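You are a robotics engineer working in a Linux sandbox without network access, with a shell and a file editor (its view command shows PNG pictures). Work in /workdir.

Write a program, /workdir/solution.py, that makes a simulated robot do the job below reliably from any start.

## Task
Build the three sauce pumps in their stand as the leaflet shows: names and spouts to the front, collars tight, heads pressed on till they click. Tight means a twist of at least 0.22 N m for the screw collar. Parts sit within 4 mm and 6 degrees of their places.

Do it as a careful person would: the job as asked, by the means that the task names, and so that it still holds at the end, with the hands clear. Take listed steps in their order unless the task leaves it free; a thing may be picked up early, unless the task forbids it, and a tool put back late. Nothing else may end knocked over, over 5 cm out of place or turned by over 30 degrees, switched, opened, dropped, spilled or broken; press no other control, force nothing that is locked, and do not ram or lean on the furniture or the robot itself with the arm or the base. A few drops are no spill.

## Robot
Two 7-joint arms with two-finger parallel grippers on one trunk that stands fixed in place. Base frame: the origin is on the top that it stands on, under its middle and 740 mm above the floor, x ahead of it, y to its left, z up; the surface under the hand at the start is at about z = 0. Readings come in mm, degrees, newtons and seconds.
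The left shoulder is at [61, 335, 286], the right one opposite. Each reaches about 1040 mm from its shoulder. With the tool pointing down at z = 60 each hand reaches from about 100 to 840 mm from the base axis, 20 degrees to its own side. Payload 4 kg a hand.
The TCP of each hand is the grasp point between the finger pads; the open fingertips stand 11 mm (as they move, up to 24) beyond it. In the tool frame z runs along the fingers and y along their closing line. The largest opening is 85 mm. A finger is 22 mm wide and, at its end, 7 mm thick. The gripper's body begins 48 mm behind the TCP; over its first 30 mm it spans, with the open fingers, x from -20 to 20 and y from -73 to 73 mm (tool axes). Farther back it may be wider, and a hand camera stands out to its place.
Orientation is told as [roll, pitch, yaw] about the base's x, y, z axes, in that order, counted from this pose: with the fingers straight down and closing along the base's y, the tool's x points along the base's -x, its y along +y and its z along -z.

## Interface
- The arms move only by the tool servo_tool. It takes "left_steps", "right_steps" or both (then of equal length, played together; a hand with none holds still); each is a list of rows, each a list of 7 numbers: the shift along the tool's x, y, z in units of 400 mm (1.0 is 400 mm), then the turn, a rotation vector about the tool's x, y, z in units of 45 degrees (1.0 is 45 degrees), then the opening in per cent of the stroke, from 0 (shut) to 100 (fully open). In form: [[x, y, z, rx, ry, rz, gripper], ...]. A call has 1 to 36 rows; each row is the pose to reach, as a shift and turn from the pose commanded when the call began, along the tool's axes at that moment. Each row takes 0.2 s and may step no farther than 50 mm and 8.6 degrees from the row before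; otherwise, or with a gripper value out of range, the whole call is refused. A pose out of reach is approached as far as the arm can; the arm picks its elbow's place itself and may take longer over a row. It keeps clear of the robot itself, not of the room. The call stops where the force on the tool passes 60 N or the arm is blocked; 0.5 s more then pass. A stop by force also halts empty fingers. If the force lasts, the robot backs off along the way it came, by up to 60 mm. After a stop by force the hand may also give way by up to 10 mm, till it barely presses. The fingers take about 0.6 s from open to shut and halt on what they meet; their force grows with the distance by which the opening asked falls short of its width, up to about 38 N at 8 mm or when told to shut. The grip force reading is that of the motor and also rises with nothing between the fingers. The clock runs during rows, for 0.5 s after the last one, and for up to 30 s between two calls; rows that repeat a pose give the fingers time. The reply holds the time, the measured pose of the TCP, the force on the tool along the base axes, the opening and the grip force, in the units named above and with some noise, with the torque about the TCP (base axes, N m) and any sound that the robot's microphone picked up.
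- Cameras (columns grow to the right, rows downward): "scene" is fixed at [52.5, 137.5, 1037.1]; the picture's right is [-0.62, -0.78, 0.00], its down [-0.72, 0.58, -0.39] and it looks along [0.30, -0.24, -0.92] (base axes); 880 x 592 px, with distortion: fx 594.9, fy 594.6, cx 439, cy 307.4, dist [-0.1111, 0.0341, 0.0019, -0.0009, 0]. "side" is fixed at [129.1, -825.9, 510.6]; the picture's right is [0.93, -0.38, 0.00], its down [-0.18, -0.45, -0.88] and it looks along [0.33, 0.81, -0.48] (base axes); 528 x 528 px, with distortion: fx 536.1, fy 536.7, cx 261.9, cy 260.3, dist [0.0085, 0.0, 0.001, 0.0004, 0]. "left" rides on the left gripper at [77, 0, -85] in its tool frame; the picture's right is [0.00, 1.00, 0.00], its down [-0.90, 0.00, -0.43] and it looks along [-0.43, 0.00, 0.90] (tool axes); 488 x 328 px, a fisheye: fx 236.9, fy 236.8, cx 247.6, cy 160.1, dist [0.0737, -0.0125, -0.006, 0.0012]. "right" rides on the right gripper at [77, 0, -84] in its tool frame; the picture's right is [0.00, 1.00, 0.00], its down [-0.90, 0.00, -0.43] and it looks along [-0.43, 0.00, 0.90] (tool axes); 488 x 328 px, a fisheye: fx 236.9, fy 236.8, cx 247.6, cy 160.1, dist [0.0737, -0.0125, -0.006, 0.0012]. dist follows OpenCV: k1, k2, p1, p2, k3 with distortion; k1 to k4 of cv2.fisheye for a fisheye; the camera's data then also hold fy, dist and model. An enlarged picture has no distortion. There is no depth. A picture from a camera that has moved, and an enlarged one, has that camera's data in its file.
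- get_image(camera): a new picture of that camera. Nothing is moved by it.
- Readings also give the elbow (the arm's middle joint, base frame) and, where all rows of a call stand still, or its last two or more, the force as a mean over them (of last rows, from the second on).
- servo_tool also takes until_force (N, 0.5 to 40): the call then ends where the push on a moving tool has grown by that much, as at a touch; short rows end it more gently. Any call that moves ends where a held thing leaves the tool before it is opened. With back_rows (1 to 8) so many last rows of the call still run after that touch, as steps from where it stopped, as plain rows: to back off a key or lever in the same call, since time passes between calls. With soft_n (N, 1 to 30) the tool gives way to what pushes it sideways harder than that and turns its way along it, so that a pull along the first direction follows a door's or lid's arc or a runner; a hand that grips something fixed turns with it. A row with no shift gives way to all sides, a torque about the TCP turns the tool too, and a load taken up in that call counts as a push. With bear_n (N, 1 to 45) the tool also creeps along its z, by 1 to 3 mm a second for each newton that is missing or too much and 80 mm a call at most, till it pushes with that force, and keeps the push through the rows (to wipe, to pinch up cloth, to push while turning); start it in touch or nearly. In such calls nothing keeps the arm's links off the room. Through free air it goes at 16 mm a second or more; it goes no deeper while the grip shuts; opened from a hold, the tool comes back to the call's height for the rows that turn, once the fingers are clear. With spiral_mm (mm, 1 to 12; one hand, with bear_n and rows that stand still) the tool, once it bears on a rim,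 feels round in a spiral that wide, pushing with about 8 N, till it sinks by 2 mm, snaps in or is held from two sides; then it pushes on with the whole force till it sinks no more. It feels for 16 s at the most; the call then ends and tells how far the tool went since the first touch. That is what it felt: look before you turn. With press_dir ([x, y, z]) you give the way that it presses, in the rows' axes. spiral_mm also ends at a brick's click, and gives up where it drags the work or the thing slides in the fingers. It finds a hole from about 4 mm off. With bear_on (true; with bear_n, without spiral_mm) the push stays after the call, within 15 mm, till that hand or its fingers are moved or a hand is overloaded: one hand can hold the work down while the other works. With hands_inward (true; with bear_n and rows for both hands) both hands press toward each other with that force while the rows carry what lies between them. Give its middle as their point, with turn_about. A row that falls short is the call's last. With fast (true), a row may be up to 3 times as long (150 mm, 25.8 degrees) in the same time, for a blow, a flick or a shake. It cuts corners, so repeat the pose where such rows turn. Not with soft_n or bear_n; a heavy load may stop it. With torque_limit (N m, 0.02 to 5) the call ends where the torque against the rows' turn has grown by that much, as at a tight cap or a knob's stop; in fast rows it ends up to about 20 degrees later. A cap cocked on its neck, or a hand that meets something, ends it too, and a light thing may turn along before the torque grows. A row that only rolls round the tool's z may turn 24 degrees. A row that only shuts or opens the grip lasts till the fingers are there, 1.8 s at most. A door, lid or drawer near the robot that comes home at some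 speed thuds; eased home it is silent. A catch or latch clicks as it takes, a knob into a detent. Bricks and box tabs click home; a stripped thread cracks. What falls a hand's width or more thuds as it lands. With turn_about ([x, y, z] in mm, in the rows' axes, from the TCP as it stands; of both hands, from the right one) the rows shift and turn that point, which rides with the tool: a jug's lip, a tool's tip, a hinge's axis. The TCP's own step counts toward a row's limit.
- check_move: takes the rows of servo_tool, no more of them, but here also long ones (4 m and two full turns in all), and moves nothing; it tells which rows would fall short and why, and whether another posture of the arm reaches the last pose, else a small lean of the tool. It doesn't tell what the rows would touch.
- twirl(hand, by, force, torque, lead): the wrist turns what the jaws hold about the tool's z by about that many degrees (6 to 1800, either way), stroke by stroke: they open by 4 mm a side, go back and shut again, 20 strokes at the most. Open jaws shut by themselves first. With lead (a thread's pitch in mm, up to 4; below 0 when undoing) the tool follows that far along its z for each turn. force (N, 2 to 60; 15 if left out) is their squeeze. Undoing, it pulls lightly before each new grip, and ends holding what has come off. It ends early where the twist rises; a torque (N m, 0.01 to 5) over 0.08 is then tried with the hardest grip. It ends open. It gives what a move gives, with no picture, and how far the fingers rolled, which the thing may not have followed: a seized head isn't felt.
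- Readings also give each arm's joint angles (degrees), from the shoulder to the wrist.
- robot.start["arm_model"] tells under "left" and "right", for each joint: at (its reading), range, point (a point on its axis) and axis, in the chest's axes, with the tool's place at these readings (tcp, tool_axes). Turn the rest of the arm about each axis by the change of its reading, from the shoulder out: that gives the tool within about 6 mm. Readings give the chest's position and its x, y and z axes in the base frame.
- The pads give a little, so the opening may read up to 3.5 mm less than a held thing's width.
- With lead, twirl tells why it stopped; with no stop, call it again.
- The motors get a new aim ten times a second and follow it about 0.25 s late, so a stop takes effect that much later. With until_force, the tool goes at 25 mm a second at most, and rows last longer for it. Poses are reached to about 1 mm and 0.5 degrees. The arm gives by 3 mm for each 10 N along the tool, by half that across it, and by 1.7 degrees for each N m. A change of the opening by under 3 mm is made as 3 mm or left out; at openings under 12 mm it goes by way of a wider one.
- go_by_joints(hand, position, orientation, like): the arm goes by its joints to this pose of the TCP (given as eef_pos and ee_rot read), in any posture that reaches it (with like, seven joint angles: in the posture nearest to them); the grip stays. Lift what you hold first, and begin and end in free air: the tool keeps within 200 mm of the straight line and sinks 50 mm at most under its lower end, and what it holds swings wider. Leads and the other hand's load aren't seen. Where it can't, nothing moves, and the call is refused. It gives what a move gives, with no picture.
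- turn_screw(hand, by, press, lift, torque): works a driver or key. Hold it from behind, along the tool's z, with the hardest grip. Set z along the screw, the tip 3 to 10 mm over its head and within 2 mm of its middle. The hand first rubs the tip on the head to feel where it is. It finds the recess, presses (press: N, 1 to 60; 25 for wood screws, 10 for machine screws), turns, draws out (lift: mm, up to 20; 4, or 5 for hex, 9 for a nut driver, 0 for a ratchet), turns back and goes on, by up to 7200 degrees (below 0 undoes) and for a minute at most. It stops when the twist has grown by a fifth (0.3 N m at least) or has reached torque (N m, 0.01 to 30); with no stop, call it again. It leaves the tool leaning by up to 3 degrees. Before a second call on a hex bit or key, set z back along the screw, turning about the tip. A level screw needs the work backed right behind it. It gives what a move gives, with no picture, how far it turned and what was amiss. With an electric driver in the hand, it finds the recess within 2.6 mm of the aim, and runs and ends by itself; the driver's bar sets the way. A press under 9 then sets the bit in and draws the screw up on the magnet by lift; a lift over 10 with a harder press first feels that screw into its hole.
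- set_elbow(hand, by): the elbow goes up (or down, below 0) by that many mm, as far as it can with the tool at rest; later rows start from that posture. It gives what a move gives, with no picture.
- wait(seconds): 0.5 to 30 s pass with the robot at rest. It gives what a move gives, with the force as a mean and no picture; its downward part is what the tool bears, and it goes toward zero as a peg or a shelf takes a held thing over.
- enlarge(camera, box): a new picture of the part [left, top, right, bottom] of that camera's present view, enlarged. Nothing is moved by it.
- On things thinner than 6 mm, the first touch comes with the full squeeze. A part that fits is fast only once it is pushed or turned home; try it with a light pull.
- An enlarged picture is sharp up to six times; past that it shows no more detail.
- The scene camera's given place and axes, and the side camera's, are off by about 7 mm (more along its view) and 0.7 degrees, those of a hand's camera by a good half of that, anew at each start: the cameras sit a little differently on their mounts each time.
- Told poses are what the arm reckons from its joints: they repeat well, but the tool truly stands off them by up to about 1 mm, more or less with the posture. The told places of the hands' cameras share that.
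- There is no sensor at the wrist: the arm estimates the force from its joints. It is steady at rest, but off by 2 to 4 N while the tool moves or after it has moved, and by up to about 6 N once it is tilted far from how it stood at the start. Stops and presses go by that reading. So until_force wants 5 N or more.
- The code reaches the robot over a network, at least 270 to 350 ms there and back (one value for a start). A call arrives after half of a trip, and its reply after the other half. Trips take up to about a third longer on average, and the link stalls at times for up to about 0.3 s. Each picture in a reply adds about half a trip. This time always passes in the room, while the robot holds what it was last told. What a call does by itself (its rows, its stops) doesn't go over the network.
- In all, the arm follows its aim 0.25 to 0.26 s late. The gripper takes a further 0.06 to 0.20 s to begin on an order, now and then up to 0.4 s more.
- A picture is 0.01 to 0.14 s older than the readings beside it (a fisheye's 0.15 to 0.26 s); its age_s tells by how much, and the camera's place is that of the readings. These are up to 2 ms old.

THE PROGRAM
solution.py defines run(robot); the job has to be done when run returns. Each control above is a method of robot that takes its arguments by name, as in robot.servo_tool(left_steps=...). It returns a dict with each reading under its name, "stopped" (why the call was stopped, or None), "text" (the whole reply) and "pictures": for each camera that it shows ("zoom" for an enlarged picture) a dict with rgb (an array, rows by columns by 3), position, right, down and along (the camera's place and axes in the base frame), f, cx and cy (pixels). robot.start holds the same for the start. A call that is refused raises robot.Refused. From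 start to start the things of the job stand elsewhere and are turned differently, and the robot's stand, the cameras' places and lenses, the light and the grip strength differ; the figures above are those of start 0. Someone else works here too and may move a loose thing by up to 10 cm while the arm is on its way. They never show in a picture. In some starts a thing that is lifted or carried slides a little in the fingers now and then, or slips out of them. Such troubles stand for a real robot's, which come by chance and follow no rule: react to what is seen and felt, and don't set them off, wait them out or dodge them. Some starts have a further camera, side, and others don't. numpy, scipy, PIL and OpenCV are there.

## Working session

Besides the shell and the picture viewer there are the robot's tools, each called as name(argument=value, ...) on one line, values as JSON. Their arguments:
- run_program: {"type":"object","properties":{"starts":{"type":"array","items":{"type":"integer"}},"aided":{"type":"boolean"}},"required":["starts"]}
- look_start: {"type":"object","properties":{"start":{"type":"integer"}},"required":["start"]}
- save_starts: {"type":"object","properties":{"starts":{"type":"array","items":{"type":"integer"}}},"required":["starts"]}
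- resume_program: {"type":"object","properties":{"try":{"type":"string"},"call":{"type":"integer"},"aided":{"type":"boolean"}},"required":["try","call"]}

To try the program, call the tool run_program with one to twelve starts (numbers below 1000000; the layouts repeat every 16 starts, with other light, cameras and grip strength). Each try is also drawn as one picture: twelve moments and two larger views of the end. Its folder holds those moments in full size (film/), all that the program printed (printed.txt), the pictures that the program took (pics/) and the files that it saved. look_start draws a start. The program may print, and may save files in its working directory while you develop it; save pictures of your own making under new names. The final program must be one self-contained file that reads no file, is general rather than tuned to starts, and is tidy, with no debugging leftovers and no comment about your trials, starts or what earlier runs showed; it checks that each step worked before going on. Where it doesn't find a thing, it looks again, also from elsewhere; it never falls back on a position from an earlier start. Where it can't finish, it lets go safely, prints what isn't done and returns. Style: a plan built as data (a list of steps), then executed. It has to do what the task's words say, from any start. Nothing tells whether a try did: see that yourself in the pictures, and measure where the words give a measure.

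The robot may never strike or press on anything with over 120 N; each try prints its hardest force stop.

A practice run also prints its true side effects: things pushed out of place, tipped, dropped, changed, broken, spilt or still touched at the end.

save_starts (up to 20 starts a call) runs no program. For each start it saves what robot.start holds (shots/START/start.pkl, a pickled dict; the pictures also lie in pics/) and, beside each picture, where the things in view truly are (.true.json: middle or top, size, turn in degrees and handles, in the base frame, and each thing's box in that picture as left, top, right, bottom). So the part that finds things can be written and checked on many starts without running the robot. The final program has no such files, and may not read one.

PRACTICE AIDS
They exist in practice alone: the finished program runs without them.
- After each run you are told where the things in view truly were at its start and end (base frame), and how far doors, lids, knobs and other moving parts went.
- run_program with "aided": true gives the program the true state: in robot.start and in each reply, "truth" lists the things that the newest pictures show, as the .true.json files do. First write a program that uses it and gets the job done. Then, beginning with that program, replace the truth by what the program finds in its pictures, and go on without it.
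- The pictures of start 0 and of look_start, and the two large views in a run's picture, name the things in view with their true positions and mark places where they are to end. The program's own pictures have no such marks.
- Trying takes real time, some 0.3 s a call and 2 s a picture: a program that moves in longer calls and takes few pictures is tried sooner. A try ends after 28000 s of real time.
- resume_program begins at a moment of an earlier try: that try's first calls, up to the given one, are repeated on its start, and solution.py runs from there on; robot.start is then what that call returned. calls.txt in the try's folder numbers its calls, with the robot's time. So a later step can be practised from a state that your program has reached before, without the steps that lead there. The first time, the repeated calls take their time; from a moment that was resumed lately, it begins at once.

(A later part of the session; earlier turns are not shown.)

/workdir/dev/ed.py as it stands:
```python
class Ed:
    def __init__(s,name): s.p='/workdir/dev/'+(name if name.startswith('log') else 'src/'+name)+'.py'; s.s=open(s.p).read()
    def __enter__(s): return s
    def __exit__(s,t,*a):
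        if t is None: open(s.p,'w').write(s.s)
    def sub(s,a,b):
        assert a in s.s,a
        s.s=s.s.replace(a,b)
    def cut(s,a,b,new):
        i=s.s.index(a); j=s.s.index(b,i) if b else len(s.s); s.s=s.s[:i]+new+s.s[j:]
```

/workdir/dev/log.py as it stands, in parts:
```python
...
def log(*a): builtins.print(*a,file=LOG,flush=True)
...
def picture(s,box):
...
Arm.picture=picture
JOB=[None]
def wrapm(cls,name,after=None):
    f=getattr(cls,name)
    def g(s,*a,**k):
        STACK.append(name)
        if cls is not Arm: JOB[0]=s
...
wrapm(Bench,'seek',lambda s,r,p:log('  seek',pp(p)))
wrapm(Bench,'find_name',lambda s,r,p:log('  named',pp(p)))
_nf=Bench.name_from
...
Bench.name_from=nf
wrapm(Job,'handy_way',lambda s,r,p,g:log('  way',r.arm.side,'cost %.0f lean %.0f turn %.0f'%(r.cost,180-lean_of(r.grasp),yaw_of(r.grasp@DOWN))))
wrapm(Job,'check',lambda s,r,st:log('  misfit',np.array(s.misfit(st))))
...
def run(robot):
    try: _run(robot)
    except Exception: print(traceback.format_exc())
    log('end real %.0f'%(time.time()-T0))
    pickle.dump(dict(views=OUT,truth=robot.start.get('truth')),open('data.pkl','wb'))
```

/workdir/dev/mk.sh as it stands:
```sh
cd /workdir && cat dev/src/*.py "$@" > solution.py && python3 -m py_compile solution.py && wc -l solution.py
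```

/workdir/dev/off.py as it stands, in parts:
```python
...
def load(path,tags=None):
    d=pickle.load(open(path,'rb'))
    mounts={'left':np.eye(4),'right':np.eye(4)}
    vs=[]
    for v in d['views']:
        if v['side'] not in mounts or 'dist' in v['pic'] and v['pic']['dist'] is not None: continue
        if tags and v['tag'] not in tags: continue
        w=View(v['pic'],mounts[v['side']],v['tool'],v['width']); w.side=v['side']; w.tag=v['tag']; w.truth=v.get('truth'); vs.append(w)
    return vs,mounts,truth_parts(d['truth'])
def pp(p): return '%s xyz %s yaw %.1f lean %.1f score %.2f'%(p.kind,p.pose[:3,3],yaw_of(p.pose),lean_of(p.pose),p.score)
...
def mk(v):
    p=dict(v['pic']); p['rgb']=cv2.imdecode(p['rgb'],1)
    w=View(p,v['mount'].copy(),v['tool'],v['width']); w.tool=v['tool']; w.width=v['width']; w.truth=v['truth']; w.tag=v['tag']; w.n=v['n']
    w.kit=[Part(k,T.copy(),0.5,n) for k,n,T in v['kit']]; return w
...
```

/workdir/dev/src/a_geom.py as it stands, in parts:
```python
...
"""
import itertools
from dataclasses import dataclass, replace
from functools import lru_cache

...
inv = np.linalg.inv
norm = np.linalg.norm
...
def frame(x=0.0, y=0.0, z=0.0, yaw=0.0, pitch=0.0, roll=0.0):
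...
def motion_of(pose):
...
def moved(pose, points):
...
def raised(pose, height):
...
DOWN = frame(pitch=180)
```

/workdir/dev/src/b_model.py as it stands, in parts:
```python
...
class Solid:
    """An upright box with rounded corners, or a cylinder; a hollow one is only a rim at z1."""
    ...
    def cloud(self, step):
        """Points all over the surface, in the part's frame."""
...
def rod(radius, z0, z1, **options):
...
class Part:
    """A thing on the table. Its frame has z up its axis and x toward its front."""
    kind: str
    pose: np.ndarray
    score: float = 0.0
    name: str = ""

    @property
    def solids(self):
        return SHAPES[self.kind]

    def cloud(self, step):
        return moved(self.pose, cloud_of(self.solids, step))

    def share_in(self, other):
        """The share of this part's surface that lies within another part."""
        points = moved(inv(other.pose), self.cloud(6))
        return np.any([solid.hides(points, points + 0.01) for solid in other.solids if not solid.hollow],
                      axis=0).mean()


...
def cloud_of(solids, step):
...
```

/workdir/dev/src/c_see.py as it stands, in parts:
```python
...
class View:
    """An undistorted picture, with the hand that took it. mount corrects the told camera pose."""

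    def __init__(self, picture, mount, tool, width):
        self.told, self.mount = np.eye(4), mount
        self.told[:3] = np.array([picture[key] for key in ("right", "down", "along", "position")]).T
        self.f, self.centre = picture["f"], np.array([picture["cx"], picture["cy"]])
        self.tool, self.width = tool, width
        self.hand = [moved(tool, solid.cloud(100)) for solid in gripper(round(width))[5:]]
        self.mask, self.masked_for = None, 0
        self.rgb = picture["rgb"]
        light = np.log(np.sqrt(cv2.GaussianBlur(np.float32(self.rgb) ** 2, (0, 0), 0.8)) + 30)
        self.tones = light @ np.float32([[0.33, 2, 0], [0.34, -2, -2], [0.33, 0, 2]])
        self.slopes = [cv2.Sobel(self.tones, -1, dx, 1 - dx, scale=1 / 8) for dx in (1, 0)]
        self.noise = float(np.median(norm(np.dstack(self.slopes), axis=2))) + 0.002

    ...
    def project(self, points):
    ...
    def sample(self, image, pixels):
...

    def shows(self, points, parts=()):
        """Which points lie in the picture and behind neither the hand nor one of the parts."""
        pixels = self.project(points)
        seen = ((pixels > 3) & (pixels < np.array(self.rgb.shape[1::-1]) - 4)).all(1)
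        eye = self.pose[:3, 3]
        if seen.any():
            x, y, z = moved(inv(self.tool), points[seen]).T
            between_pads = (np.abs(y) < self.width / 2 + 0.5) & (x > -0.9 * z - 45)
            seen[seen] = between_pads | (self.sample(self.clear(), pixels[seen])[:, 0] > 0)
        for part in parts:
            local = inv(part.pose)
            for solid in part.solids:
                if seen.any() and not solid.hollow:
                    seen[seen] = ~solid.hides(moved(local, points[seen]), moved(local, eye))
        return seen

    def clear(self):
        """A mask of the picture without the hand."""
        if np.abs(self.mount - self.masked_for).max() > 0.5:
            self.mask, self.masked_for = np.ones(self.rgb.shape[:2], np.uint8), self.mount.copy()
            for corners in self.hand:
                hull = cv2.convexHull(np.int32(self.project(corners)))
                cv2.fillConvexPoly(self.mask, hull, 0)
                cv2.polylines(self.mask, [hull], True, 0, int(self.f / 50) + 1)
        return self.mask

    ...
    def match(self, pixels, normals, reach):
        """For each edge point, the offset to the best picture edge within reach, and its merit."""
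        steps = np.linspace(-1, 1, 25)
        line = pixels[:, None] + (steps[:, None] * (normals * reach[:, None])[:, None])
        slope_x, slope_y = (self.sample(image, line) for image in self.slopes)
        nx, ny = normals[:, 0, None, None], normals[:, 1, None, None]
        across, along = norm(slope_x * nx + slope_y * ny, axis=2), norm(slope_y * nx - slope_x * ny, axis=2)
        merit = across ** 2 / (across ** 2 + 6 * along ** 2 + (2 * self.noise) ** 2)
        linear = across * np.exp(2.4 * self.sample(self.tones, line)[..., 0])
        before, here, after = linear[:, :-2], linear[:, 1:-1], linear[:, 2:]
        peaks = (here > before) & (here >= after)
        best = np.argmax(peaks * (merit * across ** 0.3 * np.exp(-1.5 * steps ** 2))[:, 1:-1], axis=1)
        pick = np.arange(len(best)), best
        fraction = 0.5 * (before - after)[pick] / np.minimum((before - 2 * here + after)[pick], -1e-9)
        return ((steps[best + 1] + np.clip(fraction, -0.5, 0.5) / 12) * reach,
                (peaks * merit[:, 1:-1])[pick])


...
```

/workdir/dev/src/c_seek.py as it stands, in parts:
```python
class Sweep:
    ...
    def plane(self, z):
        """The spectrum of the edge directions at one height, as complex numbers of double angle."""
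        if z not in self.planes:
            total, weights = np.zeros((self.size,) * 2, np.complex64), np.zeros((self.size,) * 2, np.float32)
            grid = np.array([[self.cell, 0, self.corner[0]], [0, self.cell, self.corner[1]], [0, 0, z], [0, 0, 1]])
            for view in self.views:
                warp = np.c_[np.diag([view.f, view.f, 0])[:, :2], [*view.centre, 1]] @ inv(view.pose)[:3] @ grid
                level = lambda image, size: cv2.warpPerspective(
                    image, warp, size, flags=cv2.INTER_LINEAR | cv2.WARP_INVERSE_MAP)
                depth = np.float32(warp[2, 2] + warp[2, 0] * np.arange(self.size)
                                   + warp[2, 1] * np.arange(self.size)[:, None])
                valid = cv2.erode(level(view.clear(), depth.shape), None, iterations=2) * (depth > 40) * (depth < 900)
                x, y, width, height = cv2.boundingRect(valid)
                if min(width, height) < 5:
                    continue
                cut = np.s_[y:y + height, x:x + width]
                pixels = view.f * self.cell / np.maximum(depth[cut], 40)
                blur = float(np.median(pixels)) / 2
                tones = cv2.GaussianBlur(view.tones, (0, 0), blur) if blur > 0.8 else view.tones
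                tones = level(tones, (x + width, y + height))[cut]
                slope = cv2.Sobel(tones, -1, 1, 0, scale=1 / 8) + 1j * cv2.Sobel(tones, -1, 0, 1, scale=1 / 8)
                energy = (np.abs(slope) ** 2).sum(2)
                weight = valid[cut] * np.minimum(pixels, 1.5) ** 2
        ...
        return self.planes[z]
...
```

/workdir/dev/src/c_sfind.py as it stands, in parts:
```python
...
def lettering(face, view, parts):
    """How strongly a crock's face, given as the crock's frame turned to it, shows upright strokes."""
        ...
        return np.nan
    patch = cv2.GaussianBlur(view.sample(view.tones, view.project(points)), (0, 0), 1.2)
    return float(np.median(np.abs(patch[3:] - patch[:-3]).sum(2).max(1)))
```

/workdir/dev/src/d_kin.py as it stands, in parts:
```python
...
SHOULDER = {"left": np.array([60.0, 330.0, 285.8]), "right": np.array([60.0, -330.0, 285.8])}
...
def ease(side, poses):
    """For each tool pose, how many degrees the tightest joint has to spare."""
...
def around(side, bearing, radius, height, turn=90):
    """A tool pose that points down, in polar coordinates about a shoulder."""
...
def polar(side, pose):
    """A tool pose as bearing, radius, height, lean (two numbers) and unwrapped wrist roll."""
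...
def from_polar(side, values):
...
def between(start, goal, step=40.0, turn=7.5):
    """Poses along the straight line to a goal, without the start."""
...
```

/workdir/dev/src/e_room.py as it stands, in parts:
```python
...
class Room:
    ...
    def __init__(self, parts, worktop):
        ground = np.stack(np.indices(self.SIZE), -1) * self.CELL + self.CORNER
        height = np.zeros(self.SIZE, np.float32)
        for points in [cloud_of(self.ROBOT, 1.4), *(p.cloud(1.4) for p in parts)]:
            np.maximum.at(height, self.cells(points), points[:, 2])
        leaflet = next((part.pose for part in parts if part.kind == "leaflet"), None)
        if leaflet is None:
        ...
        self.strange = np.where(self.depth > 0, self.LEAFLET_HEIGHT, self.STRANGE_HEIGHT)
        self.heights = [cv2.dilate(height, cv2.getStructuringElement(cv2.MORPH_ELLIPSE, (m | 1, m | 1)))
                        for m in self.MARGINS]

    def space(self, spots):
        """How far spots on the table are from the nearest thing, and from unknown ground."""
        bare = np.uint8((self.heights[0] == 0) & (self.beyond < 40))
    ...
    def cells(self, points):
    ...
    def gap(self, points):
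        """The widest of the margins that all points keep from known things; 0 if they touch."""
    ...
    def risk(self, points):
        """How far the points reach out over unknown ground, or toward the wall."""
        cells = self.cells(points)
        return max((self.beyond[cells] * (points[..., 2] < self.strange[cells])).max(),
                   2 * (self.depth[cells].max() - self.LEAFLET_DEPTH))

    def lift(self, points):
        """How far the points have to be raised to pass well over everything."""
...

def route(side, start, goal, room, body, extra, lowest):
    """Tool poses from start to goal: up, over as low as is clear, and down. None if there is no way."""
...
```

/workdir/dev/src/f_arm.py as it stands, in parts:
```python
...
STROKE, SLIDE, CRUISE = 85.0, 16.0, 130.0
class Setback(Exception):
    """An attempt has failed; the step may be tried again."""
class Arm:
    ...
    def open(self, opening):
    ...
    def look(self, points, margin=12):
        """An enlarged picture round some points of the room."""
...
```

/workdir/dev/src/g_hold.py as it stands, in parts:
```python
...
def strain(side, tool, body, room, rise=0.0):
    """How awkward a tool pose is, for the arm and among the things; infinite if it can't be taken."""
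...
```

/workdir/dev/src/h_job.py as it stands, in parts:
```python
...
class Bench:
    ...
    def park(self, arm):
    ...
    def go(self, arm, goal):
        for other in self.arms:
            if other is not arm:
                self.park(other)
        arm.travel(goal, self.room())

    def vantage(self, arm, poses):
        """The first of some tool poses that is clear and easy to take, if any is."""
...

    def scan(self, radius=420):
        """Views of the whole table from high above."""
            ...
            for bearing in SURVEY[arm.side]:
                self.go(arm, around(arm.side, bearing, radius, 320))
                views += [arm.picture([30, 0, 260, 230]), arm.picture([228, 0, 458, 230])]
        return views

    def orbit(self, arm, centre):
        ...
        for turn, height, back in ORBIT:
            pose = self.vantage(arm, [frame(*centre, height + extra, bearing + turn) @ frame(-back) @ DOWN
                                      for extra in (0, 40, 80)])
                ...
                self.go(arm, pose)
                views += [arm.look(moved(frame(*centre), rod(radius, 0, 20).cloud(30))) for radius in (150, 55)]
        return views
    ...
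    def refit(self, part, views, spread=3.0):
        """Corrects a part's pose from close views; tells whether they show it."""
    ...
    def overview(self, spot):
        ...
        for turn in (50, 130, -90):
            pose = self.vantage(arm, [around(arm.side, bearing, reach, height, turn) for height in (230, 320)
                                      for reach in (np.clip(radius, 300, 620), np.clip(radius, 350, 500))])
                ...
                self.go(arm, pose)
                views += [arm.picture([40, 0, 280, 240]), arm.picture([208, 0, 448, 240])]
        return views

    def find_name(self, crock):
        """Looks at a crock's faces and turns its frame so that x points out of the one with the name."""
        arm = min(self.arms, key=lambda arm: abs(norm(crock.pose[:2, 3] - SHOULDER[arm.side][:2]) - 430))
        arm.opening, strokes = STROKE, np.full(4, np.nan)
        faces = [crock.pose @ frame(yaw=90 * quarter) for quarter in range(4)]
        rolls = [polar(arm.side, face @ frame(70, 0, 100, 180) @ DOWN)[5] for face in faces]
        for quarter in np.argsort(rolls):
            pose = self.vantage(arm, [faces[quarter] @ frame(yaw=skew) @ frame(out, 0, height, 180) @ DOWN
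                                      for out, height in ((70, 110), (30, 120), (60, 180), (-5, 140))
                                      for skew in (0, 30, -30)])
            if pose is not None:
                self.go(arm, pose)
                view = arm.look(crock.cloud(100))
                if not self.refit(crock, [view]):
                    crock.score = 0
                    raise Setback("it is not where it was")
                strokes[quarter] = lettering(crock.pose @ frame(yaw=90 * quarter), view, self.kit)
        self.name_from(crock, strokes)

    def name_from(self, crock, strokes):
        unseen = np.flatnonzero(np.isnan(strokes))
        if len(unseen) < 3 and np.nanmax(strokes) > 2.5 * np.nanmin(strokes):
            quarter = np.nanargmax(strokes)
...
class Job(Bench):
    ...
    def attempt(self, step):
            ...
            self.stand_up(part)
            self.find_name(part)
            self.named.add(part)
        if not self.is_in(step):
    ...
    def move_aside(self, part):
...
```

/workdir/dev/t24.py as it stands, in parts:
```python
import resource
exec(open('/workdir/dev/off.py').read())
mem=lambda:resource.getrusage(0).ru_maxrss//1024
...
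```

```bash
cd /workdir && python3 - <<'E'
import sys; sys.path.insert(0,'dev')
from ed import Ed
with Ed('c_see') as e:
    e.cut("        self.rgb = picture","    @property",'''        self.size = np.array(picture["rgb"].shape[1::-1])
        light = np.log(np.sqrt(cv2.GaussianBlur(np.float32(picture["rgb"]) ** 2, (0, 0), 0.8)) + 30)
        tones = light @ np.float32([[0.33, 2, 0], [0.34, -2, -2], [0.33, 0, 2]])
        slopes = [cv2.Sobel(tones, -1, dx, 1 - dx, scale=1 / 8) for dx in (1, 0)]
        self.noise = float(np.median(norm(np.dstack(slopes), axis=2))) + 0.002
        self.packed = np.int16(tones * self.STEPS)

''')
    e.sub('''mount corrects the told camera pose."""
''','''mount corrects the told camera pose.

    Its tones are the logarithms of brightness, redness and blueness, packed as whole numbers.
    """

    STEPS = np.float32(4096)
''')
    e.sub('''    def shows(self''','''    def tones(self, pixels):
        return self.sample(self.packed, pixels) / self.STEPS

    def shows(self''')
    e.sub("(pixels < np.array(self.rgb.shape[1::-1]) - 4)","(pixels < self.size - 4)")
    e.sub("np.ones(self.rgb.shape[:2], np.uint8)","np.ones(self.size[::-1], np.uint8)")
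    e.cut("        slope_x, slope_y =","        before, here",'''        forth, aside = 0.8 * normals[:, None], 0.8 * normals[:, None, ::-1] * [1, -1]
        a, b, c, d = (self.tones(line + i * forth + j * aside) for i in (1, -1) for j in (1, -1))
        across, along = norm(a + b - c - d, axis=2) / 3.2, norm(a - b + c - d, axis=2) / 3.2
        merit = across ** 2 / (across ** 2 + 6 * along ** 2 + (2 * self.noise) ** 2)
        linear = across * np.exp(0.6 * (a + b + c + d)[..., 0])
''')
with Ed('c_seek') as e:
    e.sub("cv2.GaussianBlur(view.tones, (0, 0), blur) if blur > 0.8 else view.tones","cv2.GaussianBlur(view.packed, (0, 0), blur) if blur > 0.8 else view.packed")
    e.sub("tones = level(tones, (x + width, y + height))[cut]","tones = level(tones, (x + width, y + height))[cut] / View.STEPS")
    e.sub("view.sample(view.tones, view.project(points))","view.tones(view.project(points))")
with Ed('c_sfind') as e:
    e.sub("view.sample(view.tones, view.project(points))","view.tones(view.project(points))")
with Ed('e_room') as e:
    e.cut("    ROBOT =","\n    def __init__",'''    ROBOT = (rod(72, 0, 400, place=(60, 330)), rod(72, 0, 400, place=(60, -330)), Solid(90, 75, 0, 400, 45))
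''')
    e.cut("        height = np.zeros","        leaflet = next",'''        height, robot = np.zeros((2, *self.SIZE), np.float32)
        for part in parts:
            points = part.cloud(1.4)
            np.maximum.at(height, self.cells(points), points[:, 2])
        robot[self.cells(cloud_of(self.ROBOT, 5))] = self.ROBOT[0].z1
        robot = cv2.morphologyEx(robot, cv2.MORPH_CLOSE, np.ones((5, 5)))
        self.from_robot = cv2.distanceTransform(np.uint8(robot == 0), cv2.DIST_L2, 3) * self.CELL
''')
    e.cut("        self.heights = [","\n    def space",'''        discs = (cv2.getStructuringElement(cv2.MORPH_ELLIPSE, (m | 1, m | 1)) for m in self.MARGINS)
        self.heights = [np.maximum(cv2.dilate(height, disc), robot) for disc in discs]
''')
    e.sub('''over unknown ground, or toward the wall."""''','''over unknown ground, toward the wall or toward the robot."""''')
    e.sub("                   2 * (self.depth[cells].max() - self.LEAFLET_DEPTH))","                   2 * (self.depth[cells].max() - self.LEAFLET_DEPTH), 2 * (35 - self.from_robot[cells].min()))")
    e.cut("def route(","",'''def paths(side, start, goal):
    """Some ways over the table from one tool pose to another, the plainest first."""
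    ends = polar(side, start), polar(side, goal)
    span = np.abs(ends[1] - ends[0])
    count = 2 * int(max(np.hypot(span[1], np.radians(span[0]) * max(ends[0][1], ends[1][1])) / 42,
                        np.hypot(abs((ends[1] - ends[0])[[0, 5]] @ [1, -1]), norm(span[3:5])) / 8) + 1)
    share = np.linspace(0, 1, count + 1)
    midway = np.minimum(1, 4 * np.minimum(share, 1 - share))
    arc = ends[0] + np.outer(share, ends[1] - ends[0])
    chord, tucked, bowed = arc.copy(), arc.copy(), arc.copy()
    x, y = (start[:2, 3] + np.outer(share, (goal - start)[:2, 3]) - SHOULDER[side][:2]).T
    for values, ahead in ((chord, x), (bowed, x + midway * (290 - x))):
        values[:, 0], values[:, 1] = np.degrees(np.arctan2(y, ahead)), np.hypot(ahead, y)
    tucked[:, 1] += midway * (360 - arc[:, 1])
    for turning in (share, np.clip(2 * share - 0.5, 0, 1), np.minimum(2 * share, 1), np.maximum(2 * share - 1, 0)):
        for values in (chord, arc, tucked, bowed):
            values[:, 3:] = ends[0][3:] + np.outer(turning, (ends[1] - ends[0])[3:])
            yield np.array([from_polar(side, row) for row in values])


def route(side, start, goal, room, body, extra, lowest):
    """Tool poses from start to goal: up, over as low as is clear, and down. None if there is no way."""
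    options = []
    for detour, poses in enumerate(paths(side, start, goal)):
        points = np.array([moved(pose, body) for pose in poses])
        need = np.maximum(poses[:, 2, 3] + room.lift(points) + extra, lowest)
        apart = np.abs(np.subtract.outer(*[np.arange(len(poses))] * 2))
        need = np.r_[start[2, 3], (need - 30 * np.maximum(apart - 1, 0)).max(1), goal[2, 3]]
        poses[:, 2, 3] = np.minimum(np.maximum.accumulate(need), np.maximum.accumulate(need[::-1])[::-1])[1:-1]
        spare, squeeze = ease(side, poses).min(), max(35 - room.from_robot[room.cells(points)].min(), 0)
        if spare > min(0, ease(side, [start, goal]).min()) - 3:
            options.append((poses[:, 2, 3].max() + 12 * detour + 3 * squeeze - 3 * min(spare, 10), detour, poses))
    if not options:
        return None
    corners = [start, *min(options)[2][::2], goal]
    return [pose for a, b in zip(corners, corners[1:]) if norm(motion_of(inv(a) @ b)) > 0.5
            for pose in between(a, b, 48, 8.4)]
''')
with Ed('h_job') as e:
    e.cut("    def vantage","    def scan",'''    def vantages(self, arm, poses):
        """Those of some tool poses that are clear and easy to take, with their costs; earlier ones cost less."""
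        room, body = self.room(), arm.body
        costs = [strain(arm.side, pose, body, room) + 4 * rank if room.gap(moved(pose, body)) >= 8 else np.inf
                 for rank, pose in enumerate(poses)]
        return [(cost, arm, pose) for cost, pose in zip(costs, poses) if cost < 65]

    def take(self, vantages):
        """Goes to the best of some vantages that can be reached; returns the arm that did, if any."""
        for _, arm, pose in sorted(vantages, key=lambda vantage: vantage[0])[:3]:
            with suppress(Setback):
                self.go(arm, pose)
                return arm
        return None

    def peek(self, arm, tool, height):
        """Goes over a tool pose, set back so that the camera looks straight at what lies under it."""
        room = self.room()
        poses = [raised(tool, height) @ frame(-back) for back in (60, 45, 25, 0)]
        poses = [raised(pose, max(room.lift(moved(pose, arm.body)), 0)) for pose in poses]
        if not self.take(self.vantages(arm, poses)):
            self.go(arm, poses[-1])

''')
    e.sub('''                self.go(arm, around(arm.side, bearing, radius, 320))
                views += [arm.picture([30, 0, 260, 230]), arm.picture([228, 0, 458, 230])]
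''','''                with suppress(Setback):
                    self.go(arm, around(arm.side, bearing, radius, 320))
                    views += [arm.picture([30, 0, 260, 230]), arm.picture([228, 0, 458, 230])]
''')
    e.cut("            pose = self.vantage(arm, [frame(*centre","                views += [arm.look(moved",'''            poses = [frame(*centre, height + extra, bearing + turn) @ frame(-back) @ DOWN for extra in (0, 40, 80)]
            if self.take(self.vantages(arm, poses)):
''')
    e.cut("            pose = self.vantage(arm, [around(","                views += [arm.picture([40",'''            poses = [around(arm.side, bearing, reach, height, turn) for height in (230, 320)
                     for reach in (np.clip(radius, 300, 620), np.clip(radius, 350, 500))]
            if self.take(self.vantages(arm, poses)):
''')
    e.cut("    def find_name","\n\nRESTS =",'''    def find_name(self, crock):
        """Looks at a crock's faces and turns its frame so that x points out of the one with the name."""
        arms = sorted(self.arms, key=lambda arm: abs(norm(crock.pose[:2, 3] - SHOULDER[arm.side][:2]) - 430))
        strokes = np.full(4, np.nan)
        for arm in arms:
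            arm.opening = STROKE
            faces = {quarter: crock.pose @ frame(yaw=90 * quarter) for quarter in np.flatnonzero(np.isnan(strokes))}
            for quarter in sorted(faces, key=lambda q: polar(arm.side, faces[q] @ frame(70, 0, 100, 180) @ DOWN)[5]):
                poses = [faces[quarter] @ frame(yaw=skew) @ frame(out, 0, height, 180) @ DOWN
                         for out, height in ((70, 110), (30, 120), (60, 180), (-5, 140)) for skew in (0, 30, -30)]
                if self.take(self.vantages(arm, poses)):
                    view = arm.look(crock.cloud(100))
                    if not self.refit(crock, [view]):
                        crock.score = 0
                        raise Setback("it is not where it was")
                    strokes[quarter] = lettering(crock.pose @ frame(yaw=90 * quarter), view, self.kit)
            seen = np.sort(strokes[~np.isnan(strokes)])
            if len(seen) > 1 and seen[-1] > max(2 * seen[-2], 0.13):
                crock.pose = crock.pose @ frame(yaw=90 * np.nanargmax(strokes))
                return True
        return False
''')
    e.sub('''            self.find_name(part)
''','''            if not self.find_name(part):
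                self.move_aside(part)
                raise Setback("its name can't be made out where it stood")
''')
    e.sub('''        for other in self.arms:
            if other is not arm:
                self.park(other)
''','''        for other in self.arms:
            if other is not arm:
                self.park(other)
''')
with Ed('a_geom') as e:
    e.sub("import itertools\n","import itertools\nfrom contextlib import suppress\n")
with Ed('log') as e:
    e.cut("_nf=","wrapm(Job,'handy_way'","_let=lettering\ndef lettering(*a):\n    r=_let(*a); log('  strokes %.3f'%r); return r\n")
    e.sub("log('  named',pp(p))","log('  named',r,pp(p))")
    e.sub("    log('end real %.0f'%(time.time()-T0))","    import resource; log('end real %.0f cpu %.0f mem %d'%(time.time()-T0,time.process_time(),resource.getrusage(0).ru_maxrss//1024))")
    e.sub("JOB=[None]\n","""JOB=[None]
_si=Setback.__init__
def si(s,*a): _si(s,*a); log('  setback',*a)
Setback.__init__=si
""")
s=open('dev/off.py').read().replace("w.tool=v['tool']; w.width=v['width'];","w.rgb=p['rgb'];").replace("w.side=v['side'];","w.rgb=v['pic']['rgb']; w.side=v['side'];"); open('dev/off.py','w').write(s)
E
OMP_NUM_THREADS=1 python3 dev/t24.py 014_start72; grep -n "self.vantage(" dev/src/*.py
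```

```text
base 86
40 views 216 0.6020045280456543
stand 216 1.2486064434051514 stand xyz [ 415.58 -524.3     0.  ] yaw 179.8 lean 0.0 score 0.66
kit 331 27.543256521224976 20 stand 0.66 leaflet 0.63 pan 0.63 chili 0.58 mustard 0.57 steak 0.52 barrel rack 0.76 plunger rack 0.55 collar 0.78 collar 0.76 collar 0.73 barrel 0.68 barrel 0.65 barrel 0.61 head 0.65 head 0.62 head 0.60 plunger 0.50 plunger 0.50 plunger 0.50
room 331 0.10066628456115723
room 331 0.07715272903442383
```

```bash
cd /workdir && sh dev/mk.sh dev/log.py && wc -l solution.py dev/src/*.py dev/log.py && python -m pyflakes solution.py 2>&1 | head -30; ls runs | tail -12
```

```text
1599 solution.py
  1599 solution.py
    67 dev/src/a_geom.py
   186 dev/src/b_model.py
   175 dev/src/c_see.py
    79 dev/src/c_seek.py
    80 dev/src/c_sfind.py
    61 dev/src/d_kin.py
   101 dev/src/e_room.py
   145 dev/src/f_arm.py
    77 dev/src/g_hold.py
   552 dev/src/h_job.py
    76 dev/log.py
  3198 total
python3.13: No module named pyflakes
013_start2
013_start7
014_start64
014_start65
014_start67
014_start68
014_start7
014_start72
014_start73
014_start74
014_start78
014_start79
```

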